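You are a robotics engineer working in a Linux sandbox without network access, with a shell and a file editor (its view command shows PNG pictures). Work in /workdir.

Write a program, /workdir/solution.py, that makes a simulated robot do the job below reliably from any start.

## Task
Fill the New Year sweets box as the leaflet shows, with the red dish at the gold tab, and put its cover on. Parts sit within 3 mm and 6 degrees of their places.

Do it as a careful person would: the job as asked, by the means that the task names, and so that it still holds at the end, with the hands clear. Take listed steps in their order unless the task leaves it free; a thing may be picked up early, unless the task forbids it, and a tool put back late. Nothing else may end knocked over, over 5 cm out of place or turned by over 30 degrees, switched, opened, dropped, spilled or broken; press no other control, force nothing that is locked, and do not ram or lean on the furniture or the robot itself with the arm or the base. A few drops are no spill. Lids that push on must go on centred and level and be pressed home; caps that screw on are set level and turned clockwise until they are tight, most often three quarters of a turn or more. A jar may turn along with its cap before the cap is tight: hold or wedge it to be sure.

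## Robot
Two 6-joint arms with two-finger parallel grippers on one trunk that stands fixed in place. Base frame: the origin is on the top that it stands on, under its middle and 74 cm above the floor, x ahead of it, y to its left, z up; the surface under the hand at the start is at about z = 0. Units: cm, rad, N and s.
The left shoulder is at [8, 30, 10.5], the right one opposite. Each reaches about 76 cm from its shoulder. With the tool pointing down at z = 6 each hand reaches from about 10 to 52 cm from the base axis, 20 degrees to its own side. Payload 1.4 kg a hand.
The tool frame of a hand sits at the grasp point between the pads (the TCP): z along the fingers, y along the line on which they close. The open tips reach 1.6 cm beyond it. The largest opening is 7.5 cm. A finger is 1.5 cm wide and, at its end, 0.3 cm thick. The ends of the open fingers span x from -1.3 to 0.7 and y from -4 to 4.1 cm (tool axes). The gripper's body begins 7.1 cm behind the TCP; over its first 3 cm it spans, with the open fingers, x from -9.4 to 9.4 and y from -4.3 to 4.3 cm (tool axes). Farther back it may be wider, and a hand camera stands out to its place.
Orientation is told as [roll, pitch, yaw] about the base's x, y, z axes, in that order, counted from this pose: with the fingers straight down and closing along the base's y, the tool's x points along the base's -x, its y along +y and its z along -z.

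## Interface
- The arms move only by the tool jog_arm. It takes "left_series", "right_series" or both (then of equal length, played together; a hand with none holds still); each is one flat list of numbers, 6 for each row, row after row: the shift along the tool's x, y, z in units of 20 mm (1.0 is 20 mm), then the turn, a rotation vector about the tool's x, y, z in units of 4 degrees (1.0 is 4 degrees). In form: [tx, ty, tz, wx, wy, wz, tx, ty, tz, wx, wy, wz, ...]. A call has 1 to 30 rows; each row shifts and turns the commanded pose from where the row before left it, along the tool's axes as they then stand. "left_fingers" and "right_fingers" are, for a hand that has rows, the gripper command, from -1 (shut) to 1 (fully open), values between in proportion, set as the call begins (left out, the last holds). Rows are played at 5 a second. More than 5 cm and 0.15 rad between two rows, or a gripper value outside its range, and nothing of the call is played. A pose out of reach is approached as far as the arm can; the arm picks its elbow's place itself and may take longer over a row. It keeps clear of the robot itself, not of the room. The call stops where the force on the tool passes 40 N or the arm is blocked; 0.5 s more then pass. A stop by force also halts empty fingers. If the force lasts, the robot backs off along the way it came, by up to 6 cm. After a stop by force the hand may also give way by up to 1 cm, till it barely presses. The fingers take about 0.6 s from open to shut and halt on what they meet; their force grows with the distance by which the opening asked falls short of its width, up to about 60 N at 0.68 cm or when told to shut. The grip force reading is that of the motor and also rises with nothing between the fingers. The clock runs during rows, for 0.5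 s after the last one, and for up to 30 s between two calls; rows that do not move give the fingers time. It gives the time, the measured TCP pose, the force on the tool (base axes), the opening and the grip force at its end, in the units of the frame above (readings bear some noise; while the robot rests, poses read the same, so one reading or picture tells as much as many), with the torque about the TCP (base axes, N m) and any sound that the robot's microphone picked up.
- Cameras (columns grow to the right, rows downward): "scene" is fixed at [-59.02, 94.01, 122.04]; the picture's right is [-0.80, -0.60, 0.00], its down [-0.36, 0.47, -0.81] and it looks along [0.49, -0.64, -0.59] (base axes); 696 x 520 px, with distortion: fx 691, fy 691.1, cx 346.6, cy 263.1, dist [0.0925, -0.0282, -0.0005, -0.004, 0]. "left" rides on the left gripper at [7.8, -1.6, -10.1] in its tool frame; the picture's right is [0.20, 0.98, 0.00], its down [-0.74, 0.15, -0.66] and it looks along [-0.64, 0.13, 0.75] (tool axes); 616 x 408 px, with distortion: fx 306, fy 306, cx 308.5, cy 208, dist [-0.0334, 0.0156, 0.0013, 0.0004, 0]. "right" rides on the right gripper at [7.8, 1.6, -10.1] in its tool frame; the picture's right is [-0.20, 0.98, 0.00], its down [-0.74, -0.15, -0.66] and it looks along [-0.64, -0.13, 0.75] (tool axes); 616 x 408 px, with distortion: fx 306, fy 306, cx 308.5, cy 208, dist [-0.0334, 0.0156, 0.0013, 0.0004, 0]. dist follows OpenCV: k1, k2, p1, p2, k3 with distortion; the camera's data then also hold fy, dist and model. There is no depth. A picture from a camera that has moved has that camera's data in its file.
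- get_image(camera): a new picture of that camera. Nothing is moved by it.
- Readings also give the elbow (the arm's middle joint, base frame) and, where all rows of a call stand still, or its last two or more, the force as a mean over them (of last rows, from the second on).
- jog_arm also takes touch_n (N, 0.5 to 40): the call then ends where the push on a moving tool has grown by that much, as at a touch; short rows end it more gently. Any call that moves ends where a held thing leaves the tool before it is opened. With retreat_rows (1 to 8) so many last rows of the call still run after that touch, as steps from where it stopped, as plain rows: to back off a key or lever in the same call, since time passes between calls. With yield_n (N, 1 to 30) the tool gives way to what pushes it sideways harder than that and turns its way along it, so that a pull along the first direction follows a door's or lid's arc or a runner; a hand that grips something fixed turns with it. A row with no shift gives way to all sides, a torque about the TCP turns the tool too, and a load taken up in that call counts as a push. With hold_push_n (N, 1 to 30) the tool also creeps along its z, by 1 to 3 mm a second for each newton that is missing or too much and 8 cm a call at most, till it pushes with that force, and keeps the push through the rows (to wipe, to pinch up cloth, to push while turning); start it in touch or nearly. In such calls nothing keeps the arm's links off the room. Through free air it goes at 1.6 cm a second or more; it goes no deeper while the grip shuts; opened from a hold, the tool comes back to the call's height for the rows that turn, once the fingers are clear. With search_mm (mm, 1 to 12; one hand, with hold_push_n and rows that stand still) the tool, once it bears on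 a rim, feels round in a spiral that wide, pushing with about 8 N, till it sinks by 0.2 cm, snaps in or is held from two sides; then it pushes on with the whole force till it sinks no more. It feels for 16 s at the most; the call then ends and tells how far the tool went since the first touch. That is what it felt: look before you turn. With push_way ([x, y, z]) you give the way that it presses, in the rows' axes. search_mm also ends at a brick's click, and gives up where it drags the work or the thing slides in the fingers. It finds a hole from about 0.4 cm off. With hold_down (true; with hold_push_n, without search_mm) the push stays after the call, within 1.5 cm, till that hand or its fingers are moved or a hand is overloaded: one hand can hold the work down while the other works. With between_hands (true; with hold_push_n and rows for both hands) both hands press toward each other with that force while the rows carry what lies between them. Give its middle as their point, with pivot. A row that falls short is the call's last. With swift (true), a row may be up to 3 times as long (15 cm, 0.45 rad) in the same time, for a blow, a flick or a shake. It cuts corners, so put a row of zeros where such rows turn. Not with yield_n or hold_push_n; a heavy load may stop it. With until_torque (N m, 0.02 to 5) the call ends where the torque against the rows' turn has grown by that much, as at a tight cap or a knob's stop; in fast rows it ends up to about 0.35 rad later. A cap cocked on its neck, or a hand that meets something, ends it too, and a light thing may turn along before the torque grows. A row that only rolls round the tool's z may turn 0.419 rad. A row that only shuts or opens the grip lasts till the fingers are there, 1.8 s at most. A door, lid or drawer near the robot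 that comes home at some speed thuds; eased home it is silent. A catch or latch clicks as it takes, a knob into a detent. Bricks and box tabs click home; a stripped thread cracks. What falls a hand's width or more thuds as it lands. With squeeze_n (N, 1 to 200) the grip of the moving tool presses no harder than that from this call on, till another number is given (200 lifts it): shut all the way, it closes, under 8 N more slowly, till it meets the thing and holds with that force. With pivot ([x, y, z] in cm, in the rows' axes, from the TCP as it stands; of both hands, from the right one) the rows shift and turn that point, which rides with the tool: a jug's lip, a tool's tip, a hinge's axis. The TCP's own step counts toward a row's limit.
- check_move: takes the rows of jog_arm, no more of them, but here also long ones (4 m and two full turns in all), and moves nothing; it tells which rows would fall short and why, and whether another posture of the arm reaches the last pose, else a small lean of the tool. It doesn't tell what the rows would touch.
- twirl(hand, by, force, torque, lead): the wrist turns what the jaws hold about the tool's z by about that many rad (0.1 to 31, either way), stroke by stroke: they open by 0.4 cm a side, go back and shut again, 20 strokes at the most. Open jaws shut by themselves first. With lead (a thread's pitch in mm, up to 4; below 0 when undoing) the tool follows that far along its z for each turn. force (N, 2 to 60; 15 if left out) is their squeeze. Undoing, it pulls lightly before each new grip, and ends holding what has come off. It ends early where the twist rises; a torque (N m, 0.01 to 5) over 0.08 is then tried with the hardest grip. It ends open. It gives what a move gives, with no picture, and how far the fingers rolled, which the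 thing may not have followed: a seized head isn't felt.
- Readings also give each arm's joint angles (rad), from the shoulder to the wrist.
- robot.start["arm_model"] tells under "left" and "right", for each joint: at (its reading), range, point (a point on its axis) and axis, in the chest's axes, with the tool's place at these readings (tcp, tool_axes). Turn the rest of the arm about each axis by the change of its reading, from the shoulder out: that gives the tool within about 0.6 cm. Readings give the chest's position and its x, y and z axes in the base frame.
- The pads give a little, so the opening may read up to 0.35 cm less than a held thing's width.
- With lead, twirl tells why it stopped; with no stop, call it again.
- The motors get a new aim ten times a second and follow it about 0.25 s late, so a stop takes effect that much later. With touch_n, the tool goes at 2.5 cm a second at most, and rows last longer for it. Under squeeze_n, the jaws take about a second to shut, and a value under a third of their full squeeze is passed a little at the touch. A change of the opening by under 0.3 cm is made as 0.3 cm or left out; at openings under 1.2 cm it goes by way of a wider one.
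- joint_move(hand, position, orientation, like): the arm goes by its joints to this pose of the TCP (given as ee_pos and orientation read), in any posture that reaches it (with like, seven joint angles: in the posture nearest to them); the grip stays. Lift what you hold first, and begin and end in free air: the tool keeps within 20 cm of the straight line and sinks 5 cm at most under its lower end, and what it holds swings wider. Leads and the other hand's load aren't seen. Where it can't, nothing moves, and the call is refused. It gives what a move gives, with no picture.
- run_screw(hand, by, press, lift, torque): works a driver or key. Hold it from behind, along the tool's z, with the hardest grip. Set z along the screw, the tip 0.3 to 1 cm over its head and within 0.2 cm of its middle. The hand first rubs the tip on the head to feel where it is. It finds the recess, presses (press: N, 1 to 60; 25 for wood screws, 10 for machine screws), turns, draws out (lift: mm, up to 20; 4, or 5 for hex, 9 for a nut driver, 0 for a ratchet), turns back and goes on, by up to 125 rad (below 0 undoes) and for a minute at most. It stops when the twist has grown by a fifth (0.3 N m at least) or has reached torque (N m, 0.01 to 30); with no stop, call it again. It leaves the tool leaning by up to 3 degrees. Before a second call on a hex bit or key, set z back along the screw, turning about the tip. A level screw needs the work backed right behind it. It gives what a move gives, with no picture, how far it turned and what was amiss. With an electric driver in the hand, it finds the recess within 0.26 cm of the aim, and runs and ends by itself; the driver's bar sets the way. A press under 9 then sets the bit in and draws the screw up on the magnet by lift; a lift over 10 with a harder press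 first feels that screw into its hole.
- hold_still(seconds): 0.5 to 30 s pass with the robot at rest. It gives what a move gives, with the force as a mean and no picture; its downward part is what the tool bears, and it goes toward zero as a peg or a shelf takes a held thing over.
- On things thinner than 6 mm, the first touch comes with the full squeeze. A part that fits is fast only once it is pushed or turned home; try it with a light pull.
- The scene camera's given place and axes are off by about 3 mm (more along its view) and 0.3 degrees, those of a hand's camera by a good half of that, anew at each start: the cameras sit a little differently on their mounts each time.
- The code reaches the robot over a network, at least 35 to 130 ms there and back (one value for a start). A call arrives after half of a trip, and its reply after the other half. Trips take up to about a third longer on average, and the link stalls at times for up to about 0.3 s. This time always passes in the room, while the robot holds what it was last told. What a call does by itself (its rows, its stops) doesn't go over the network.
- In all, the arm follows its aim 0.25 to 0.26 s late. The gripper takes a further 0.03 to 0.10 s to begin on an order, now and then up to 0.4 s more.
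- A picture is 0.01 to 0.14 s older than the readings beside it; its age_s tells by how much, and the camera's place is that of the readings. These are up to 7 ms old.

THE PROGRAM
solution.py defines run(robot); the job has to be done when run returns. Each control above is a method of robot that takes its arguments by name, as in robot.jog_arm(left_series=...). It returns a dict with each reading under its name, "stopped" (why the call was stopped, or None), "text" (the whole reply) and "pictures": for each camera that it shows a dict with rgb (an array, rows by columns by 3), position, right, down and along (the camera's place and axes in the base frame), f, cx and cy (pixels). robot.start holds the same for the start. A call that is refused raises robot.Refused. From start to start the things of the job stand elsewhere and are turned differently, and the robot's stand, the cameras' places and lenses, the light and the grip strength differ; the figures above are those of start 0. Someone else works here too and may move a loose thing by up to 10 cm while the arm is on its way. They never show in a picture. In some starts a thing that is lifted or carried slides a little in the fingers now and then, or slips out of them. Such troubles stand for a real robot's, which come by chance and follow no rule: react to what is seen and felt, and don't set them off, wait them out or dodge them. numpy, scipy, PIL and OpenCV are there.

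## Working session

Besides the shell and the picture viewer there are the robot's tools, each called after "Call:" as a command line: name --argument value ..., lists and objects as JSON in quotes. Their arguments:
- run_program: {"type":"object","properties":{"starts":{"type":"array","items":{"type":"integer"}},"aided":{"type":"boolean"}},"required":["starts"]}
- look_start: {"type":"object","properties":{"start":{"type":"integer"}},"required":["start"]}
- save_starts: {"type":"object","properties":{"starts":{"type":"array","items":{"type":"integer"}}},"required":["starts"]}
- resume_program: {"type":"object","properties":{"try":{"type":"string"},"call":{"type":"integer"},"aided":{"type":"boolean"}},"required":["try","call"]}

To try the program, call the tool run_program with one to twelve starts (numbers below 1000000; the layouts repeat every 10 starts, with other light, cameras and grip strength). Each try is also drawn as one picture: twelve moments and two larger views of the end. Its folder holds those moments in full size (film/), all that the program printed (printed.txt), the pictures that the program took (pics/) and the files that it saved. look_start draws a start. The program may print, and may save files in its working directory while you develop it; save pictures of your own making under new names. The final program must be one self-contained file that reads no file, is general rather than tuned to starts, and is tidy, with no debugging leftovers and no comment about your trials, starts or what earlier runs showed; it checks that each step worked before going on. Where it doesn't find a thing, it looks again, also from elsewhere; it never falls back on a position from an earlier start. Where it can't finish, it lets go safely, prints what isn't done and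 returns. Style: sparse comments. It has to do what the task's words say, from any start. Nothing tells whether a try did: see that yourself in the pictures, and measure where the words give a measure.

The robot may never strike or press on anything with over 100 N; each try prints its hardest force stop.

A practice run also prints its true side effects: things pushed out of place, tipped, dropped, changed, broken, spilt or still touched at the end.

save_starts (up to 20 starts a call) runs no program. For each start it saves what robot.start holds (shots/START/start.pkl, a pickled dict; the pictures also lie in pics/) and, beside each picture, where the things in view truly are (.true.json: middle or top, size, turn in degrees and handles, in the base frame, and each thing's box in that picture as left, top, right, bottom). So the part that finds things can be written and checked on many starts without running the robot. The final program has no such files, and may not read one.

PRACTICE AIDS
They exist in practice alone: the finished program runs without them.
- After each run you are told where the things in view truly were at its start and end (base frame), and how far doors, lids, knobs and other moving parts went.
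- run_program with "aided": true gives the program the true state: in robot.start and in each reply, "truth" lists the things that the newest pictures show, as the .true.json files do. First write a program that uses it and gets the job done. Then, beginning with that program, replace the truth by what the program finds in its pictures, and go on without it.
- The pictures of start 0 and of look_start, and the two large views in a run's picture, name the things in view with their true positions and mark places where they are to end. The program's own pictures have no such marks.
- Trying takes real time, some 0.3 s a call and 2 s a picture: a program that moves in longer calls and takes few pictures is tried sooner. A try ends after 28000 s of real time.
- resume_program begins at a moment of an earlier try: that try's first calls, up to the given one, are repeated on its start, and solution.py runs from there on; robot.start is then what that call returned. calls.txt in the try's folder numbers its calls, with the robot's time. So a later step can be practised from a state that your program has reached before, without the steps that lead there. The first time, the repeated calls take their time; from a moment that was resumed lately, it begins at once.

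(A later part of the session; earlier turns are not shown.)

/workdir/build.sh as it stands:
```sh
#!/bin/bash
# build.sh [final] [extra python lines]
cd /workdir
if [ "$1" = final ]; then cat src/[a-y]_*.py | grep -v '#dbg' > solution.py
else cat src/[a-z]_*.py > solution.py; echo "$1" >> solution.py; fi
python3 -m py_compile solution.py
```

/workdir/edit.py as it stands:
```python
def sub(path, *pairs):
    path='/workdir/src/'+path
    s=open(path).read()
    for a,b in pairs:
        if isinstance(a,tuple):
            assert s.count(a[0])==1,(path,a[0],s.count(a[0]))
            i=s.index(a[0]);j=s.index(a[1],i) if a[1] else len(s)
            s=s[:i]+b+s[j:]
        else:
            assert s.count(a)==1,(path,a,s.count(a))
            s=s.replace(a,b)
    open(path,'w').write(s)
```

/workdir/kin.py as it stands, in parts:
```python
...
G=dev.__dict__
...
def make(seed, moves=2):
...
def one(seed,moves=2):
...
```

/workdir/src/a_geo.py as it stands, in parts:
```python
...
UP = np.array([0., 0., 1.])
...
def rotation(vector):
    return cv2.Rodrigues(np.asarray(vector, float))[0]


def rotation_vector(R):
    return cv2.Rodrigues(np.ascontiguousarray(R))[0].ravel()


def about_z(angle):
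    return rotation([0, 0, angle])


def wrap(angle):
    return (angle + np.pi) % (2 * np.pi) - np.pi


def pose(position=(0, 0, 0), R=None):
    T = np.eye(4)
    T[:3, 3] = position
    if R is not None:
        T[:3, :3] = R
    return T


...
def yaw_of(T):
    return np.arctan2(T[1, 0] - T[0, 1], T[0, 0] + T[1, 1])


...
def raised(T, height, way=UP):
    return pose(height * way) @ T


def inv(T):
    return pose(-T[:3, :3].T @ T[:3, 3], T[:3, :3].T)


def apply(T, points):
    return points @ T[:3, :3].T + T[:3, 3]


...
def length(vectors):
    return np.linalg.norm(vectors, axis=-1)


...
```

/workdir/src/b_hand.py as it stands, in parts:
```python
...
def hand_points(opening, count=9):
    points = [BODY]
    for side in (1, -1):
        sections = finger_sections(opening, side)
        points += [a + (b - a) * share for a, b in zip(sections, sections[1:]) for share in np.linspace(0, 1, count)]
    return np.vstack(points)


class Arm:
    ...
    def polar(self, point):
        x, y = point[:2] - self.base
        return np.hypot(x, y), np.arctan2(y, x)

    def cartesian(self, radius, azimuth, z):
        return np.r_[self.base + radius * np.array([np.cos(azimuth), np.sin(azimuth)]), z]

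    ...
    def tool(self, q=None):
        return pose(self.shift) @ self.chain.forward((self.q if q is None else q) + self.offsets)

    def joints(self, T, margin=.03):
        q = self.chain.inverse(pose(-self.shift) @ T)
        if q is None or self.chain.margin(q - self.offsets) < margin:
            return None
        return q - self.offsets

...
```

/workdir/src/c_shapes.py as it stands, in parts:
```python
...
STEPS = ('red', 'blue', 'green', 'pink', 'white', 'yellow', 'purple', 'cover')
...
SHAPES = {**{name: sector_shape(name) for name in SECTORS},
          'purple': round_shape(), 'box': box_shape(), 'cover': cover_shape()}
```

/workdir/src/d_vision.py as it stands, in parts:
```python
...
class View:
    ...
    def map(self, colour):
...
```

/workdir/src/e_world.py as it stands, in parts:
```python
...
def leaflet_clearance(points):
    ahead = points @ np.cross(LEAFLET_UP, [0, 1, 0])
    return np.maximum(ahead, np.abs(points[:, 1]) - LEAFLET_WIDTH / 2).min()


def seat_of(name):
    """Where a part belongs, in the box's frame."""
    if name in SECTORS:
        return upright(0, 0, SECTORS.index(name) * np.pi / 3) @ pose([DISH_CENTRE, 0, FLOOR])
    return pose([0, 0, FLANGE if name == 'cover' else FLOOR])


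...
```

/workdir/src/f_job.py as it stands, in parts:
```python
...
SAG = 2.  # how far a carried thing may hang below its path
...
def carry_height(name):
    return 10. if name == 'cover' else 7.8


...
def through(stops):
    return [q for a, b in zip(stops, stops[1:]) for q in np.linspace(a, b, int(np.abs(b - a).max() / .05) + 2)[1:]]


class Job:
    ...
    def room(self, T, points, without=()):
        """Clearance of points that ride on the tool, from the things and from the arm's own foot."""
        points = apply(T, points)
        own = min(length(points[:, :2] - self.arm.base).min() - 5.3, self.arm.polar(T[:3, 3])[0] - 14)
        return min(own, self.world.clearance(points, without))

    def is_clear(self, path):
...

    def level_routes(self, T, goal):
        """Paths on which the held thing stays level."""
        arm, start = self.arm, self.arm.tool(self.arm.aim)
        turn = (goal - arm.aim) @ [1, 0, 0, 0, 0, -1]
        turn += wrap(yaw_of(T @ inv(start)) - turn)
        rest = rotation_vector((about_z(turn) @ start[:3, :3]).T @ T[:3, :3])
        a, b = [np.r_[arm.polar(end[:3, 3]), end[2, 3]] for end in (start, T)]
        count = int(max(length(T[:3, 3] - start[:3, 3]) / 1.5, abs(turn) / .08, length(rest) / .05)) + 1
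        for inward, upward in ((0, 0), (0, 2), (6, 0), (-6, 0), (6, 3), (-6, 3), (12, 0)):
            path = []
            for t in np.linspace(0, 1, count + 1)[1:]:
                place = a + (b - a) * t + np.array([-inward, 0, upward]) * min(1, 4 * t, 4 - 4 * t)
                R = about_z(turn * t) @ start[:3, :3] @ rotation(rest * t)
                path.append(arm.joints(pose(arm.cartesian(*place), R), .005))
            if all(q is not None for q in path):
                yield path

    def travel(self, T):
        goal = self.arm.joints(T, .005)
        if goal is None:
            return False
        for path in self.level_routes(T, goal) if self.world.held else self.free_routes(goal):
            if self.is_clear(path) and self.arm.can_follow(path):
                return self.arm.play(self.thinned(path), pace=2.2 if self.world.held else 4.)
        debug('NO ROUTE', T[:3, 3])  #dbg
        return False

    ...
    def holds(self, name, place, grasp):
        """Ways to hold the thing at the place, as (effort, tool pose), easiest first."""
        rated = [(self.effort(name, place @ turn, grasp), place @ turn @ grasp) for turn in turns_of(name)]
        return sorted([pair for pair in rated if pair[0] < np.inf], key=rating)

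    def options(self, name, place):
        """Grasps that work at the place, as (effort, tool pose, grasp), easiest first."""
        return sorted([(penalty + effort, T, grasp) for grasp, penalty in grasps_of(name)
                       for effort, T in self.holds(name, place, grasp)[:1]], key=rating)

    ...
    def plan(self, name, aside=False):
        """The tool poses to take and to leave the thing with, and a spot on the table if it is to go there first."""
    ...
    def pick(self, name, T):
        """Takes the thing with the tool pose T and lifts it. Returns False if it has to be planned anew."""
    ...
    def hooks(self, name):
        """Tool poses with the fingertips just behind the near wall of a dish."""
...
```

```bash
cd /workdir && for i in $(seq 56); do if ! kill -0 13321 2>/dev/null; then break; fi; sleep 10; done; cut -c1-330 kin_b.txt; ps aux | grep kin.py | head -3
```

```text
agent    13991  0.0  0.0   4320  2676 ?        S    02:00   0:00 grep kin.py
```

```bash
cd /workdir && cat > kin2.py <<'EOF'
from kin import *
a,b,m=map(int,sys.argv[1:4])
for s in range(a,b):
    print(*one(s,m),flush=True)
EOF
OMP_NUM_THREADS=1 timeout 560 python3 kin2.py 400 520 4 > kin_c.txt; wc -l kin_c.txt; grep -v ' {} ' kin_c.txt | cut -c1-330; awk '{print $NF}' kin_c.txt | sort -n | tail -5; cut -c1-330 kin_b.txt
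```

```text
71 kin_c.txt
423 ok 9 {'yellow: it did not go down to its place': 1} [('yellow', [68.0, -57.0]), ('red', [40.0, -67.0]), ('blue', [16.0, -46.0]), ('white', [1.0, -72.0])] [30.0, -21.0] 4
16
17
17
17
18
169 FAIL the cover part would not go in 21 {'cover: it did not go down to its place': 14} [('pink', [27.0, -45.0]), ('cover', [47.0, 13.0]), ('white', [5.0, -59.0]), ('red', [22.0, -61.0])] [28.0, -21.0] 316
182 FAIL the yellow part would not go in 6 {'yellow: it is out of reach': 14} [('box', [34.0, -25.0]), ('purple', [49.0, -9.0]), ('red', [22.0, -57.0]), ('yellow', [59.0, -78.0])] [34.0, -25.0] 6
218 FAIL the cover part would not go in 22 {'cover: it did not go down to its place': 14} [('green', [43.0, -49.0]), ('cover', [48.0, 10.0]), ('blue', [11.0, -44.0]), ('box', [33.0, -25.0])] [33.0, -25.0] 284
233 FAIL the yellow part would not go in 5 {'yellow: it is out of reach': 14} [('pink', [24.0, -54.0]), ('box', [22.0, -16.0]), ('purple', [45.0, -11.0]), ('yellow', [66.0, -54.0])] [22.0, -16.0] 5
258 FAIL the cover part would not go in 22 {'cover: it did not go down to its place': 14} [('cover', [47.0, 16.0]), ('box', [33.0, -22.0]), ('yellow', [50.0, -72.0]), ('purple', [47.0, -5.0])] [33.0, -22.0] 321
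273 FAIL the yellow part would not go in 5 {'yellow: it is out of reach': 14} [('pink', [37.0, -54.0]), ('yellow', [68.0, -60.0]), ('red', [36.0, -69.0]), ('cover', [45.0, 16.0])] [30.0, -21.0] 4
358 FAIL the cover part would not go in 22 {'cover: it did not go down to its place': 14} [('box', [28.0, -15.0]), ('yellow', [53.0, -62.0]), ('cover', [51.0, 12.0]), ('red', [33.0, -70.0])] [28.0, -15.0] 340
366 FAIL the cover part would not go in 23 {'cover: it did not go down to its place': 14} [('green', [53.0, -51.0]), ('purple', [49.0, -6.0]), ('cover', [45.0, 15.0]), ('white', [0.0, -65.0])] [29.0, -21.0] 342
376 FAIL the cover part would not go in 22 {'cover: it did not go down to its place': 14} [('white', [6.0, -70.0]), ('cover', [45.0, 14.0]), ('pink', [34.0, -60.0]), ('red', [30.0, -74.0])] [29.0, -21.0] 387
Counter({'ok': 231, 'FAIL': 9}) picks 9.35930735930736 time 7.12987012987013
```

```bash
cd /workdir && cat > t31.py <<'EOF'
from kin import *
G['debug']=lambda *a: print(*a) if a and a[0] not in('  arrive','  lower','insert','gripped','in hand','bottom') else None
for seed in map(int,sys.argv[1:]):
    j,moved=make(seed,4); w=j.world; arm=j.arm
    print('=====',seed,moved, 'leaflet',w.leaflet[:2,3],np.degrees(yaw_of(w.leaflet)))
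    for n in STEPS[:-1]:
        w.in_box[n]=seat_of(n); w.poses[n]=w.poses['box']@seat_of(n); w.stays.pop(n); w.handled.add(n); w.inserted.add(n)
    print('cover polar',arm.polar(w.poses['cover'][:3,3]), 'box',arm.polar(w.poses['box'][:3,3]))
    take,leave,spot=j.plan('cover')
    print('take',arm.joints(take),'leave',arm.joints(leave),'spot',None if spot is None else (spot[:2,3],arm.polar(spot[:3,3])))
    j.pick('cover',take)
    print('q',arm.q,arm.tool()[:3,3], 'cover',(arm.tool()@w.in_hand)[:3,3])
    place=spot if spot is not None else w.poses['box']@seat_of('cover')
    for eff,T in j.holds('cover',place,inv(w.in_hand))[:2]:
        T=raised(T,carry_height('cover')-place[2,3]); goal=arm.joints(T,.005); print(eff,'goal',goal)
        points=np.vstack([hand_points(arm.opening), apply(w.in_hand, np.vstack([SHAPES['cover'].hull, SHAPES['cover'].hull - SAG * UP]))])
        print('start room',j.room(arm.tool(),points))
        for path in j.level_routes(T,goal):
            print(j.is_clear(path),[round(float(j.room(arm.tool(q),points)),1) for q in path])
EOF
OMP_NUM_THREADS=1 python3 t31.py 169 218 258 358 | cut -c1-260
```

```text
===== 169 [('pink', [27.0, -45.0]), ('cover', [47.0, 13.0]), ('white', [5.0, -59.0]), ('red', [22.0, -61.0])] leaflet [ 57. -20.] 0.0
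cover polar (np.float64(59.65589597388933), np.float64(0.8181378595035704)) box (np.float64(24.434976270846754), np.float64(0.3910759056558903))
plan cover 3 direct 4.734013236471229
  staged 6.773088676839326
take [ 0.81  0.79  1.03  0.52  1.58 -0.01] leave [-0.53 -0.18  2.28  0.23  1.61  0.02] spot (array([ 35.78, -48.78]), (np.float64(35.0), np.float64(-0.5428571428571443)))
pick cover [0. 0. 0. 0. 0. 0.] grasp [ 0.34 -0.59  8.08] 43.0 lean 0.0
q [ 0.81  0.93  0.38  1.01  1.58 -0.01] [46.1  12.36 17.17] cover [46.59 12.85  9.09]
0.28309773486529033 goal [-0.53 -0.22  1.92  0.64  1.61  0.02]
start room 2.3596988874213967
False [1.3, -0.1, -1.1, -2.2, -3.1, -4.0, -4.8, -5.3, -5.8, -6.1, -6.4, -6.6, -6.7, -6.7, -6.7, -6.7, -6.6, -6.4, -6.2, -5.9, -5.6, -5.2, -4.8, -4.4, -3.9, -3.3, -2.8, -2.2, -1.5, -0.8, -0.1, 0.6, 1.4, 2.3, 3.1, 3.7, 3.7, 3.7, 3.8, 3.8, 3.8, 3.8]
False [1.3, -0.0, -0.8, -2.0, -2.8, -3.5, -4.2, -4.7, -5.0, -5.2, -5.4, -5.6, -5.7, -5.8, -5.8, -5.7, -5.6, -5.5, -5.2, -5.0, -4.7, -4.3, -3.9, -3.5, -3.0, -2.4, -1.8, -1.2, -0.6, 0.1, 0.8, 1.5, 2.2, 3.0, 3.7, 4.5, 4.7, 4.5, 4.3, 4.2, 4.0, 3.8]
False [1.2, 0.2, -0.7, -1.3, -1.9, -2.1, -2.1, -2.1, -1.9, -1.7, -1.6, -1.7, -1.8, -1.8, -1.7, -1.6, -1.5, -1.2, -1.0, -0.7, -0.4, 0.0, 0.4, 0.9, 1.4, 1.9, 2.5, 3.1, 3.5, 3.6, 3.6, 3.6, 3.6, 3.7, 3.7, 3.7, 3.7, 3.7, 3.8, 3.8, 3.8, 3.8]
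False [1.0, -0.0, -1.4, -2.7, -3.9, -5.2, -6.3, -7.4, -8.4, -9.6, -10.4, -11.0, -11.5, -11.7, -11.7, -11.7, -11.7, -11.5, -11.4, -11.2, -10.9, -10.5, -10.1, -9.7, -9.2, -8.6, -8.1, -7.4, -6.7, -5.9, -5.0, -4.0, -2.7, -1.4, -0.1, 1.2, 2.5, 3.7, 3.8, 3.8, 3.8, 3
False [1.3, 0.4, -0.3, -1.0, -1.3, -1.3, -1.2, -1.0, -0.7, -0.3, -0.2, -0.3, -0.4, -0.4, -0.3, -0.2, -0.1, 0.2, 0.4, 0.7, 1.0, 1.4, 1.8, 2.3, 2.8, 3.4, 3.9, 4.5, 5.2, 5.6, 5.9, 6.5, 6.2, 5.9, 5.7, 5.4, 5.2, 4.9, 4.6, 4.4, 4.1, 3.8]
False [1.2, 0.5, -0.1, -0.3, -0.1, 0.3, 0.8, 1.3, 2.0, 2.7, 2.8, 2.1, 1.5, 1.4, 1.4, 1.5, 1.5, 1.5, 1.5, 1.6, 1.6, 1.6, 1.6, 1.6, 1.7, 1.7, 1.7, 1.7, 1.7, 1.8, 2.0, 2.7, 3.6, 3.7, 3.7, 3.7, 3.7, 3.7, 3.8, 3.8, 3.8, 3.8]
0.3735185617491968 goal [-0.59 -0.22  1.91  0.64  1.45 -0.15]
start room 2.3596988874213967
False [1.2, -0.0, -1.2, -2.1, -3.2, -3.9, -4.7, -5.4, -5.8, -6.2, -6.4, -6.5, -6.7, -6.7, -6.7, -6.7, -6.6, -6.4, -6.2, -5.9, -5.6, -5.3, -4.9, -4.4, -3.9, -3.4, -2.8, -2.2, -1.5, -0.8, -0.1, 0.6, 1.4, 2.3, 3.1, 3.7, 3.7, 3.7, 3.8, 3.8, 3.8, 3.8]
False [1.3, -0.0, -0.9, -2.0, -2.7, -3.6, -4.3, -4.7, -5.1, -5.3, -5.4, -5.6, -5.7, -5.8, -5.8, -5.7, -5.6, -5.5, -5.3, -5.0, -4.7, -4.3, -3.9, -3.5, -2.9, -2.4, -1.8, -1.2, -0.6, 0.1, 0.8, 1.5, 2.2, 3.0, 3.7, 4.5, 4.7, 4.5, 4.3, 4.2, 4.0, 3.8]
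False [1.1, 0.1, -0.7, -1.4, -1.8, -2.2, -2.1, -2.1, -1.9, -1.7, -1.6, -1.7, -1.8, -1.8, -1.7, -1.6, -1.5, -1.3, -1.0, -0.7, -0.4, 0.0, 0.4, 0.9, 1.4, 1.9, 2.5, 3.1, 3.5, 3.6, 3.6, 3.6, 3.6, 3.7, 3.7, 3.7, 3.7, 3.7, 3.8, 3.8, 3.8, 3.8]
False [1.0, -0.1, -1.5, -2.8, -3.9, -5.1, -6.3, -7.5, -8.6, -9.6, -10.5, -11.1, -11.5, -11.7, -11.7, -11.7, -11.7, -11.6, -11.4, -11.1, -10.9, -10.5, -10.1, -9.7, -9.2, -8.6, -8.1, -7.4, -6.7, -5.8, -5.0, -4.0, -2.6, -1.4, -0.1, 1.2, 2.6, 3.7, 3.8, 3.8, 3.8, 3
False [1.3, 0.4, -0.3, -1.0, -1.3, -1.4, -1.2, -1.0, -0.7, -0.4, -0.2, -0.3, -0.4, -0.4, -0.3, -0.2, -0.0, 0.1, 0.4, 0.7, 1.1, 1.4, 1.8, 2.3, 2.8, 3.3, 3.9, 4.5, 5.2, 5.6, 5.9, 6.5, 6.2, 5.9, 5.7, 5.4, 5.2, 4.9, 4.6, 4.4, 4.1, 3.8]
False [1.3, 0.5, -0.1, -0.3, -0.1, 0.3, 0.8, 1.3, 2.0, 2.7, 2.8, 2.1, 1.5, 1.4, 1.4, 1.5, 1.5, 1.5, 1.5, 1.6, 1.6, 1.6, 1.6, 1.6, 1.7, 1.7, 1.7, 1.7, 1.7, 1.8, 2.0, 2.7, 3.6, 3.7, 3.7, 3.7, 3.7, 3.7, 3.8, 3.8, 3.8, 3.8]
===== 218 [('green', [43.0, -49.0]), ('cover', [48.0, 10.0]), ('blue', [11.0, -44.0]), ('box', [33.0, -25.0])] leaflet [ 56. -25.] 0.0
cover polar (np.float64(58.32890434833457), np.float64(0.7740018341198681)) box (np.float64(27.07904517401514), np.float64(0.21561524833145357))
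plan cover 3 direct 4.7755150672427895
  staged 6.890412466213124
take [ 0.75  0.74  1.12  0.53  1.51 -0.05] leave [-0.72 -0.17  2.27  0.29  1.58  0.02] spot (array([ 32.83, -53.7 ]), (np.float64(35.0), np.float64(-0.7142857142857154)))
pick cover [0. 0. 0. 0. 0. 0.] grasp [-0.12 -0.68  8.08] 43.0 lean 0.0
q [ 0.75  0.9   0.43  1.07  1.51 -0.05] [47.64  9.49 18.08] cover [48.1 10.  10. ]
0.2044702537007872 goal [-0.72 -0.2   1.9   0.7   1.58  0.02]
start room 2.5225949895156914
False [1.0, -0.1, -1.5, -2.5, -3.8, -4.6, -5.5, -6.4, -7.1, -7.6, -8.0, -8.2, -8.3, -8.3, -8.3, -8.2, -8.1, -7.9, -7.6, -7.3, -7.0, -6.6, -6.1, -5.6, -5.1, -4.5, -3.9, -3.2, -2.5, -1.8, -1.0, -0.2, 0.6, 1.5, 2.4, 3.3, 3.8, 3.8, 3.8, 3.8, 3.8, 3.8, 3.8, 3.8]
False [1.0, 0.0, -1.4, -2.3, -3.4, -4.4, -5.3, -6.0, -6.5, -6.9, -7.1, -7.3, -7.4, -7.4, -7.4, -7.3, -7.2, -7.0, -6.7, -6.4, -6.1, -5.6, -5.2, -4.7, -4.2, -3.6, -2.9, -2.3, -1.6, -0.8, -0.1, 0.7, 1.6, 2.4, 3.1, 4.0, 4.8, 4.9, 4.7, 4.6, 4.4, 4.2, 4.0, 3.8]
False [1.2, 0.0, -1.1, -2.1, -2.9, -3.4, -3.8, -3.8, -3.7, -3.5, -3.2, -3.3, -3.3, -3.3, -3.2, -3.1, -2.9, -2.7, -2.4, -2.1, -1.7, -1.3, -0.8, -0.4, 0.2, 0.7, 1.4, 2.0, 2.4, 2.9, 3.4, 3.8, 3.8, 3.8, 3.8, 3.8, 3.8, 3.8, 3.8, 3.8, 3.8, 3.8, 3.8, 3.8]
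False [1.2, -0.3, -1.6, -3.0, -4.3, -5.5, -6.6, -7.8, -9.2, -10.2, -11.3, -12.2, -12.8, -13.1, -13.4, -13.4, -13.3, -13.1, -12.9, -12.6, -12.3, -11.9, -11.4, -10.9, -10.4, -9.8, -9.1, -8.4, -7.6, -6.8, -5.8, -4.8, -3.8, -2.6, -1.3, 0.0, 1.4, 2.8, 3.8, 3.8, 3.8
False [1.2, 0.0, -1.0, -1.7, -2.3, -2.8, -3.0, -2.8, -2.5, -2.2, -1.8, -1.8, -1.9, -1.9, -1.8, -1.7, -1.5, -1.3, -1.0, -0.7, -0.3, 0.1, 0.6, 1.1, 1.6, 2.2, 2.8, 3.4, 4.1, 4.8, 5.0, 5.0, 5.0, 5.4, 6.3, 6.0, 5.7, 5.5, 5.2, 4.9, 4.6, 4.4, 4.1, 3.8]
False [1.1, -0.0, -0.7, -1.3, -1.6, -1.5, -1.0, -0.5, 0.2, 0.9, 1.7, 1.7, 1.7, 1.8, 1.9, 2.0, 2.3, 2.4, 2.1, 2.0, 2.0, 2.0, 2.3, 2.5, 2.1, 2.0, 2.0, 2.0, 2.0, 2.0, 2.0, 2.0, 2.0, 2.5, 3.6, 3.8, 3.8, 3.8, 3.8, 3.8, 3.8, 3.8, 3.8, 3.8]
0.416161643330594 goal [-0.78 -0.19  1.89  0.71  1.42 -0.15]
start room 2.5225949895156914
False [1.0, -0.2, -1.4, -2.6, -3.6, -4.6, -5.7, -6.4, -7.0, -7.6, -8.0, -8.2, -8.3, -8.3, -8.3, -8.2, -8.1, -7.9, -7.7, -7.4, -7.0, -6.6, -6.1, -5.7, -5.1, -4.5, -3.9, -3.2, -2.5, -1.8, -1.0, -0.2, 0.6, 1.5, 2.4, 3.3, 3.8, 3.8, 3.8, 3.8, 3.8, 3.8, 3.8, 3.8]
False [1.0, -0.0, -1.4, -2.3, -3.5, -4.4, -5.1, -5.8, -6.4, -6.8, -7.1, -7.3, -7.4, -7.4, -7.4, -7.3, -7.1, -6.9, -6.7, -6.4, -6.0, -5.6, -5.2, -4.7, -4.2, -3.6, -3.0, -2.3, -1.6, -0.8, -0.1, 0.7, 1.6, 2.4, 3.2, 4.0, 4.8, 4.9, 4.7, 4.6, 4.4, 4.2, 4.0, 3.8]
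False [1.2, -0.0, -1.1, -2.0, -2.9, -3.4, -3.7, -3.9, -3.7, -3.5, -3.2, -3.3, -3.3, -3.3, -3.2, -3.1, -2.9, -2.7, -2.4, -2.1, -1.7, -1.3, -0.8, -0.4, 0.2, 0.8, 1.3, 2.0, 2.4, 2.9, 3.4, 3.8, 3.8, 3.8, 3.8, 3.8, 3.8, 3.8, 3.8, 3.8, 3.8, 3.8, 3.8, 3.8]
False [1.1, -0.3, -1.6, -2.9, -4.1, -5.4, -6.8, -8.0, -9.1, -10.2, -11.4, -12.2, -12.8, -13.1, -13.4, -13.4, -13.3, -13.1, -12.9, -12.6, -12.3, -11.9, -11.4, -10.9, -10.4, -9.8, -9.1, -8.4, -7.6, -6.7, -5.8, -4.8, -3.8, -2.5, -1.2, 0.1, 1.4, 2.8, 3.8, 3.8, 3.8
False [1.3, 0.1, -1.0, -1.8, -2.3, -2.9, -3.0, -2.8, -2.5, -2.2, -1.8, -1.9, -1.9, -1.9, -1.8, -1.7, -1.5, -1.2, -1.0, -0.7, -0.3, 0.1, 0.6, 1.1, 1.6, 2.2, 2.8, 3.4, 4.1, 4.8, 5.0, 5.0, 5.0, 5.4, 6.3, 6.0, 5.7, 5.5, 5.2, 4.9, 4.6, 4.4, 4.1, 3.8]
False [1.1, 0.1, -0.8, -1.4, -1.7, -1.5, -1.1, -0.5, 0.2, 0.9, 1.7, 1.7, 1.7, 1.8, 1.9, 2.0, 2.3, 2.4, 2.1, 2.0, 2.0, 2.0, 2.2, 2.5, 2.1, 2.0, 2.0, 2.0, 2.0, 2.0, 2.0, 2.0, 2.0, 2.5, 3.6, 3.8, 3.8, 3.8, 3.8, 3.8, 3.8, 3.8, 3.8, 3.8]
===== 258 [('cover', [47.0, 16.0]), ('box', [33.0, -22.0]), ('yellow', [50.0, -72.0]), ('purple', [47.0, -5.0])] leaflet [ 56. -25.] 0.0
cover polar (np.float64(61.99914157554733), np.float64(0.8423624781937078)) box (np.float64(28.645879514025907), np.float64(0.27582995805338534))
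plan cover 2 direct 5.927227530454276
  staged 7.300468877814614
take [ 0.82  0.78  1.12  0.39  1.5  -0.07] leave [-0.63 -0.26  2.44  0.1   1.59  0.01] spot (array([ 34.15, -50.53]), (np.float64(35.0), np.float64(-0.6285714285714299)))
pick cover [0. 0. 0. 0. 0. 0.] grasp [-0.13 -0.74  8.02] 50.0 lean 0.0
q [ 0.82  0.88  0.54  0.87  1.5  -0.07] [46.66 15.71 18.02] cover [47.11 16.31 10.  ]
0.25712351388106314 goal [-0.63 -0.33  2.08  0.53  1.59  0.01]
start room 6.649212789753115
False [5.1, 3.5, 2.3, 0.6, -0.5, -1.9, -3.1, -4.1, -5.2, -6.2, -7.1, -7.7, -8.3, -8.6, -8.8, -8.8, -8.8, -8.7, -8.5, -8.3, -8.0, -7.7, -7.3, -6.9, -6.4, -5.9, -5.3, -4.7, -4.1, -3.4, -2.7, -1.9, -1.1, -0.3, 0.5, 1.4, 2.3, 3.2, 3.8, 3.8, 3.8, 3.8, 3.8, 3.8, 3.8
False [5.1, 3.6, 2.3, 0.9, -0.5, -1.6, -2.7, -3.9, -4.9, -5.7, -6.4, -7.0, -7.5, -7.8, -7.9, -7.9, -7.8, -7.7, -7.5, -7.3, -7.1, -6.7, -6.4, -5.9, -5.5, -4.9, -4.4, -3.8, -3.1, -2.4, -1.7, -1.0, -0.2, 0.6, 1.3, 2.1, 3.0, 3.8, 4.6, 4.7, 4.5, 4.4, 4.2, 4.0, 3.8]
False [5.0, 3.4, 2.0, 0.8, -0.4, -1.5, -2.4, -3.0, -3.5, -3.7, -3.6, -3.7, -3.8, -3.9, -3.9, -3.8, -3.7, -3.5, -3.3, -3.1, -2.8, -2.4, -2.0, -1.6, -1.1, -0.6, -0.0, 0.5, 1.2, 1.9, 2.5, 3.2, 3.8, 3.8, 3.8, 3.8, 3.8, 3.8, 3.8, 3.8, 3.8, 3.8, 3.8, 3.8, 3.8]
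False [5.2, 3.9, 2.5, 1.1, -0.3, -1.7, -3.2, -4.7, -6.0, -7.2, -8.7, -9.8, -10.8, -11.8, -12.6, -13.1, -13.5, -13.7, -13.7, -13.5, -13.2, -12.9, -12.6, -12.2, -11.7, -11.2, -10.6, -10.0, -9.3, -8.6, -7.9, -7.1, -6.3, -5.3, -3.9, -2.6, -1.2, 0.2, 1.6, 3.0, 3.8,
False [5.1, 3.6, 2.2, 0.9, -0.2, -1.0, -1.7, -2.3, -2.6, -2.5, -2.3, -2.3, -2.4, -2.5, -2.4, -2.4, -2.3, -2.1, -1.9, -1.7, -1.4, -1.0, -0.6, -0.2, 0.3, 0.8, 1.4, 2.0, 2.6, 3.3, 3.9, 4.7, 5.0, 5.0, 5.4, 6.2, 6.0, 5.7, 5.4, 5.2, 4.9, 4.6, 4.4, 4.1, 3.8]
False [4.8, 3.3, 1.9, 0.8, 0.1, -0.6, -0.9, -0.8, -0.3, 0.3, 1.0, 1.1, 1.0, 1.0, 1.1, 1.2, 1.4, 1.6, 1.8, 2.1, 2.1, 2.1, 2.2, 2.4, 2.4, 2.0, 2.0, 2.0, 2.0, 2.0, 2.0, 2.0, 2.0, 2.0, 2.8, 3.8, 3.8, 3.8, 3.8, 3.8, 3.8, 3.8, 3.8, 3.8, 3.8]
0.484140943583071 goal [-0.71 -0.32  2.07  0.54  1.4  -0.15]
start room 6.649212789753115
False [5.1, 3.5, 2.2, 0.7, -0.6, -1.9, -3.0, -4.3, -5.3, -6.1, -6.9, -7.7, -8.2, -8.6, -8.9, -8.8, -8.8, -8.7, -8.5, -8.3, -8.0, -7.7, -7.3, -6.9, -6.4, -5.9, -5.3, -4.7, -4.1, -3.4, -2.7, -1.9, -1.1, -0.3, 0.5, 1.4, 2.3, 3.2, 3.8, 3.8, 3.8, 3.8, 3.8, 3.8, 3.8
False [5.1, 3.5, 2.3, 0.7, -0.4, -1.6, -2.9, -3.8, -4.7, -5.6, -6.4, -7.0, -7.5, -7.8, -7.9, -7.9, -7.8, -7.7, -7.6, -7.3, -7.0, -6.7, -6.4, -5.9, -5.4, -4.9, -4.4, -3.8, -3.1, -2.4, -1.7, -1.0, -0.2, 0.6, 1.3, 2.1, 2.9, 3.8, 4.6, 4.7, 4.5, 4.4, 4.2, 4.0, 3.8]
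False [4.9, 3.3, 1.9, 0.6, -0.5, -1.5, -2.2, -3.1, -3.5, -3.7, -3.7, -3.7, -3.8, -3.9, -3.9, -3.8, -3.7, -3.6, -3.3, -3.1, -2.8, -2.4, -2.0, -1.6, -1.1, -0.6, -0.0, 0.6, 1.2, 1.9, 2.5, 3.2, 3.8, 3.8, 3.8, 3.8, 3.8, 3.8, 3.8, 3.8, 3.8, 3.8, 3.8, 3.8, 3.8]
False [5.2, 3.9, 2.5, 1.0, -0.5, -1.9, -3.2, -4.5, -5.9, -7.4, -8.7, -9.9, -11.0, -11.8, -12.5, -13.1, -13.5, -13.7, -13.7, -13.5, -13.2, -12.9, -12.6, -12.2, -11.7, -11.2, -10.6, -10.0, -9.3, -8.6, -7.9, -7.1, -6.2, -5.3, -3.9, -2.6, -1.2, 0.2, 1.6, 3.0, 3.8,
False [5.1, 3.6, 2.3, 1.0, -0.2, -1.1, -1.7, -2.3, -2.6, -2.6, -2.3, -2.3, -2.4, -2.5, -2.5, -2.4, -2.3, -2.1, -1.9, -1.7, -1.3, -1.0, -0.6, -0.2, 0.3, 0.8, 1.4, 2.0, 2.6, 3.3, 3.9, 4.7, 5.0, 5.0, 5.4, 6.2, 6.0, 5.7, 5.4, 5.2, 4.9, 4.6, 4.4, 4.1, 3.8]
False [4.8, 3.4, 1.8, 0.9, -0.0, -0.7, -1.0, -0.8, -0.3, 0.3, 0.9, 1.1, 1.0, 1.0, 1.1, 1.2, 1.4, 1.6, 1.8, 2.1, 2.1, 2.1, 2.2, 2.4, 2.4, 2.0, 2.0, 2.0, 2.0, 2.0, 2.0, 2.0, 2.0, 2.0, 2.8, 3.8, 3.8, 3.8, 3.8, 3.8, 3.8, 3.8, 3.8, 3.8, 3.8]
===== 358 [('box', [28.0, -15.0]), ('yellow', [53.0, -62.0]), ('cover', [51.0, 12.0]), ('red', [33.0, -70.0])] leaflet [ 56. -25.] 0.0
cover polar (np.float64(61.12622002990469), np.float64(0.7437668637453821)) box (np.float64(26.190853383958093), np.float64(0.5706708684746922))
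plan cover 2 direct 5.9059238623968575
  staged 6.546362471056057
take [0.74 0.75 1.2  0.31 1.62 0.04] leave [-0.39 -0.25  2.44  0.06  1.55 -0.02] spot (array([ 38.31, -42.27]), (np.float64(35.0), np.float64(-0.3714285714285729)))
pick cover [0. 0. 0. 0. 0. 0.] grasp [-0.38 -0.65  8.02] 50.0 lean 0.0
q [0.74 0.8  0.71 0.75 1.62 0.04] [50.1  11.34 18.02] cover [50.68 11.82 10.  ]
0.26131491086751524 goal [-0.39 -0.32  2.09  0.49  1.55 -0.02]
start room 2.5114122801966294
False [1.3, -0.2, -1.3, -2.5, -3.7, -4.5, -5.4, -6.2, -6.9, -7.4, -7.7, -7.9, -7.8, -7.7, -7.5, -7.3, -7.0, -6.7, -6.3, -5.9, -5.4, -4.9, -4.4, -3.8, -3.2, -2.5, -1.8, -1.1, -0.4, 0.4, 1.2, 2.0, 2.8, 3.7, 3.8, 3.8, 3.8]
False [1.3, -0.1, -1.3, -2.2, -3.3, -4.3, -5.1, -5.8, -6.3, -6.7, -6.9, -7.0, -6.9, -6.8, -6.6, -6.4, -6.1, -5.7, -5.4, -5.0, -4.5, -4.0, -3.4, -2.9, -2.2, -1.6, -0.9, -0.2, 0.4, 1.1, 1.8, 2.5, 3.2, 4.0, 4.3, 4.0, 3.8]
False [1.1, -0.1, -1.3, -2.2, -2.8, -3.5, -3.6, -3.6, -3.3, -3.2, -3.1, -3.0, -2.9, -2.7, -2.5, -2.2, -1.9, -1.5, -1.1, -0.7, -0.2, 0.4, 0.9, 1.5, 2.1, 2.8, 3.5, 3.8, 3.8, 3.8, 3.8, 3.8, 3.8, 3.8, 3.8, 3.8, 3.8]
False [1.3, 0.1, -1.2, -2.5, -3.8, -5.0, -6.2, -7.5, -8.8, -9.6, -10.5, -11.2, -11.9, -12.2, -12.4, -12.4, -12.2, -11.9, -11.5, -11.1, -10.7, -10.2, -9.7, -9.1, -8.5, -7.8, -7.1, -6.3, -4.9, -3.6, -2.2, -0.8, 0.6, 2.1, 3.5, 3.8, 3.8]
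False [1.2, -0.0, -1.1, -1.7, -2.4, -2.7, -2.7, -2.5, -1.9, -1.7, -1.7, -1.6, -1.5, -1.3, -1.1, -0.8, -0.4, -0.1, 0.3, 0.8, 1.2, 1.8, 2.3, 2.9, 3.5, 4.2, 4.9, 5.4, 5.4, 5.4, 5.5, 5.5, 5.1, 4.8, 4.5, 4.2, 3.8]
False [1.3, 0.1, -1.1, -2.4, -3.6, -4.7, -5.7, -6.8, -8.0, -9.0, -9.7, -10.4, -10.8, -11.0, -11.2, -11.0, -10.7, -10.4, -10.1, -9.7, -9.3, -8.8, -8.2, -7.7, -7.1, -6.4, -5.7, -4.9, -3.7, -2.5, -1.3, -0.0, 1.2, 2.5, 3.8, 4.2, 3.8]
False [1.0, -0.3, -1.1, -1.6, -1.7, -1.4, -0.6, 0.3, 1.3, 1.6, 1.7, 1.9, 2.0, 2.0, 2.0, 2.0, 2.0, 2.0, 2.0, 2.0, 2.0, 2.1, 2.4, 2.8, 3.2, 3.6, 3.8, 3.8, 3.8, 3.8, 3.8, 3.8, 3.8, 3.8, 3.8, 3.8, 3.8]
0.5137338216056289 goal [-0.32 -0.31  2.08  0.5   1.74  0.14]
start room 2.5114122801966294
False [1.3, -0.2, -1.4, -2.4, -3.6, -4.7, -5.6, -6.2, -6.9, -7.4, -7.7, -7.9, -7.9, -7.7, -7.5, -7.3, -7.0, -6.7, -6.3, -5.9, -5.4, -4.9, -4.4, -3.8, -3.2, -2.5, -1.8, -1.1, -0.4, 0.4, 1.2, 2.0, 2.8, 3.7, 3.8, 3.8, 3.8]
False [1.3, 0.0, -1.3, -2.4, -3.3, -4.1, -4.9, -5.6, -6.1, -6.5, -6.9, -7.0, -6.9, -6.8, -6.6, -6.3, -6.1, -5.7, -5.3, -4.9, -4.5, -4.0, -3.4, -2.9, -2.2, -1.6, -0.9, -0.2, 0.4, 1.1, 1.8, 2.5, 3.2, 4.0, 4.3, 4.0, 3.8]
False [1.1, -0.1, -1.4, -2.1, -3.0, -3.4, -3.7, -3.7, -3.3, -3.2, -3.1, -3.0, -2.9, -2.7, -2.4, -2.2, -1.9, -1.5, -1.1, -0.6, -0.2, 0.4, 0.9, 1.5, 2.1, 2.8, 3.5, 3.8, 3.8, 3.8, 3.8, 3.8, 3.8, 3.8, 3.8, 3.8, 3.8]
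False [1.3, 0.0, -1.2, -2.5, -3.8, -5.1, -6.4, -7.5, -8.5, -9.6, -10.4, -11.1, -11.8, -12.2, -12.4, -12.4, -12.2, -11.9, -11.5, -11.1, -10.7, -10.2, -9.6, -9.1, -8.5, -7.8, -7.1, -6.3, -4.9, -3.6, -2.2, -0.8, 0.6, 2.1, 3.5, 3.8, 3.8]
False [1.3, -0.1, -1.0, -1.9, -2.3, -2.7, -2.8, -2.5, -1.9, -1.7, -1.7, -1.6, -1.5, -1.3, -1.0, -0.8, -0.5, -0.1, 0.3, 0.8, 1.2, 1.8, 2.3, 2.9, 3.5, 4.2, 4.9, 5.4, 5.4, 5.4, 5.5, 5.5, 5.1, 4.8, 4.5, 4.2, 3.8]
False [1.3, 0.0, -1.2, -2.4, -3.4, -4.5, -5.9, -6.8, -7.9, -8.7, -9.6, -10.3, -10.8, -11.0, -11.2, -11.0, -10.8, -10.5, -10.1, -9.7, -9.3, -8.8, -8.2, -7.7, -7.1, -6.4, -5.7, -4.9, -3.7, -2.5, -1.3, -0.0, 1.2, 2.5, 3.8, 4.2, 3.8]
False [0.9, -0.3, -1.0, -1.5, -1.6, -1.4, -0.6, 0.3, 1.3, 1.6, 1.8, 1.9, 2.0, 2.0, 2.0, 2.0, 2.0, 2.0, 2.0, 2.0, 2.0, 2.1, 2.4, 2.8, 3.2, 3.6, 3.8, 3.8, 3.8, 3.8, 3.8, 3.8, 3.8, 3.8, 3.8, 3.8, 3.8]
```

```bash
cd /workdir && python3 - <<'EOF'
from edit import sub
sub('f_job.py',
(("    def level_routes(self","    def travel("),'''    def level_routes(self, T, goal):
        """Paths on which the held thing stays level: straight, bent aside, or drawn in before the arm swings."""
        arm, start = self.arm, self.arm.tool(self.arm.aim)
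        turn = (goal - arm.aim) @ [1, 0, 0, 0, 0, -1]
        turn += wrap(yaw_of(T @ inv(start)) - turn)
        rest = rotation_vector((about_z(turn) @ start[:3, :3]).T @ T[:3, :3])
        a, b = [np.r_[arm.polar(end[:3, 3]), end[2, 3], share] for share, end in enumerate((start, T))]
        routes = [[a + (b - a) * share + [-inward, 0, upward, 0] for share in (.25, .75)]
                  for inward, upward in ((0, 0), (0, 2), (6, 0), (-6, 0), (6, 3), (-6, 3), (12, 0))]
        routes += [[np.r_[radius, end[1:]] for end in (a, b)] for radius in (36, 31, 26)]
        scale = np.array([1, (a[0] + b[0]) / 2, 1, 1 + max(19 * abs(turn), 30 * length(rest))]) / 30
        for stops in routes:
            path = [arm.joints(pose(arm.cartesian(*place), about_z(turn * t) @ start[:3, :3] @ rotation(rest * t)), .005)
                    for *place, t in through(np.array([a, *stops, b]) * scale) / scale]
            if all(q is not None for q in path):
                yield path

'''))
EOF
cat > t32.py <<'EOF'
from kin import *
for seed in (182,233,273):
    j,moved=make(seed,4); w=j.world; arm=j.arm
    P=w.poses['yellow']; print(seed,P[:2,3],np.degrees(yaw_of(P)).round(),arm.polar(P[:3,3]),'leaflet',w.leaflet[:2,3],np.degrees(yaw_of(w.leaflet)), 'leaf clear',leaflet_clearance(apply(inv(w.leaflet)@P,SHAPES['yellow'].hull)).round(1))
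    H=list(j.hooks('yellow')); print(len(H), len(j.options('yellow',P)))
    w.leaflet=None; print(' without leaflet',len(list(j.hooks('yellow'))), len(j.options('yellow',P)))
EOF
OMP_NUM_THREADS=1 python3 t32.py; for s in 169 218 258 358 366 376; do echo $s; done | OMP_NUM_THREADS=1 xargs -P2 -I{} sh -c 'timeout 200 python3 kin2.py {} $(({}+1)) 4' | cut -c1-200
```

```text
182 [ 58.94 -77.59] 15.0 (np.float64(71.56378125917145), np.float64(-0.7271670235976142)) leaflet [ 57. -25.] 0.0 leaf clear 25.4
0 0
 without leaflet 0 0
233 [ 66.5  -54.09] 82.0 (np.float64(65.19520727892372), np.float64(-0.37817671837574407)) leaflet [ 57. -27.] 0.0 leaf clear 2.3
0 0
 without leaflet 17 5
273 [ 67.5  -59.65] 101.0 (np.float64(68.90697722824159), np.float64(-0.4501932360550191)) leaflet [ 57. -27.] 0.0 leaf clear 7.8
0 0
 without leaflet 11 0
169 ok 9 {} [('pink', [27.0, -45.0]), ('cover', [47.0, 13.0]), ('white', [5.0, -59.0]), ('red', [22.0, -61.0])] [28.0, -21.0] 14
218 ok 10 {} [('green', [43.0, -49.0]), ('cover', [48.0, 10.0]), ('blue', [11.0, -44.0]), ('box', [33.0, -25.0])] [33.0, -25.0] 15
258 ok 10 {} [('cover', [47.0, 16.0]), ('box', [33.0, -22.0]), ('yellow', [50.0, -72.0]), ('purple', [47.0, -5.0])] [33.0, -22.0] 14
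358 ok 10 {} [('box', [28.0, -15.0]), ('yellow', [53.0, -62.0]), ('cover', [51.0, 12.0]), ('red', [33.0, -70.0])] [28.0, -15.0] 17
366 ok 11 {} [('green', [53.0, -51.0]), ('purple', [49.0, -6.0]), ('cover', [45.0, 15.0]), ('white', [0.0, -65.0])] [29.0, -21.0] 17
376 ok 10 {} [('white', [6.0, -70.0]), ('cover', [45.0, 14.0]), ('pink', [34.0, -60.0]), ('red', [30.0, -74.0])] [29.0, -21.0] 20
```

```bash
cd /workdir && (OMP_NUM_THREADS=1 timeout 570 python3 kin2.py 600 700 4 > kin_c.txt & OMP_NUM_THREADS=1 timeout 570 python3 kin2.py 700 800 3 > kin_d.txt; wait); cat kin_c.txt kin_d.txt | wc -l; cat kin_c.txt kin_d.txt | grep -v ' {} ' | cut -c1-300; cat kin_c.txt kin_d.txt | awk '{print $3}' | sort -n | uniq -c
```

```text
143
611 FAIL the cover part would not go in 8 {'cover: there is no way to take it': 14} [('white', [9.0, -55.0]), ('cover', [46.0, 25.0]), ('purple', [48.0, -12.0]), ('blue', [16.0, -42.0])] [28.0, -24.0] 67
622 FAIL the yellow part would not go in 6 {'yellow: it is out of reach': 14} [('purple', [49.0, -7.0]), ('pink', [37.0, -54.0]), ('yellow', [61.0, -77.0]), ('red', [34.0, -68.0])] [27.0, -24.0] 6
641 FAIL the cover part would not go in 8 {'cover: there is no way to take it': 14} [('pink', [37.0, -45.0]), ('box', [36.0, -23.0]), ('red', [36.0, -59.0]), ('cover', [48.0, 24.0])] [36.0, -23.0] 59
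      3 the
     13 8
     75 9
     48 10
      4 11
```

```bash
cd /workdir && ./build.sh final && grep -n '.\{126,\}' solution.py; grep -n 'debug\|dbg\|pickle\|open(\|save_state\|log_view\|truth' solution.py; wc solution.py; python3 -m pyflakes solution.py 2>&1 | head; cp solution.py old/solution_043.py; rm -rf old/src_043; cp -r src old/src_043; md5sum solution.py; sed -n 1,30p solution.py
```

```text
 1672 10067 83183 solution.py
python3.13: No module named pyflakes
a6cccae3c4f91a25667c586d3e00363e  solution.py
"""Fills the New Year sweets box and puts its cover on. Lengths are in cm, angles in rad."""
import collections
import contextlib
import functools
import itertools
import operator

import cv2
import numpy as np

UP = np.array([0., 0., 1.])
FINGERS_DOWN = np.diag([-1., 1., -1.])
rating = operator.itemgetter(0)


class Trouble(Exception):
    """A step did not work."""


class Slipped(Trouble):
    """The held thing has left the fingers."""


# ---------------------------------------------------------------- geometry

def rotation(vector):
    return cv2.Rodrigues(np.asarray(vector, float))[0]


def rotation_vector(R):
```

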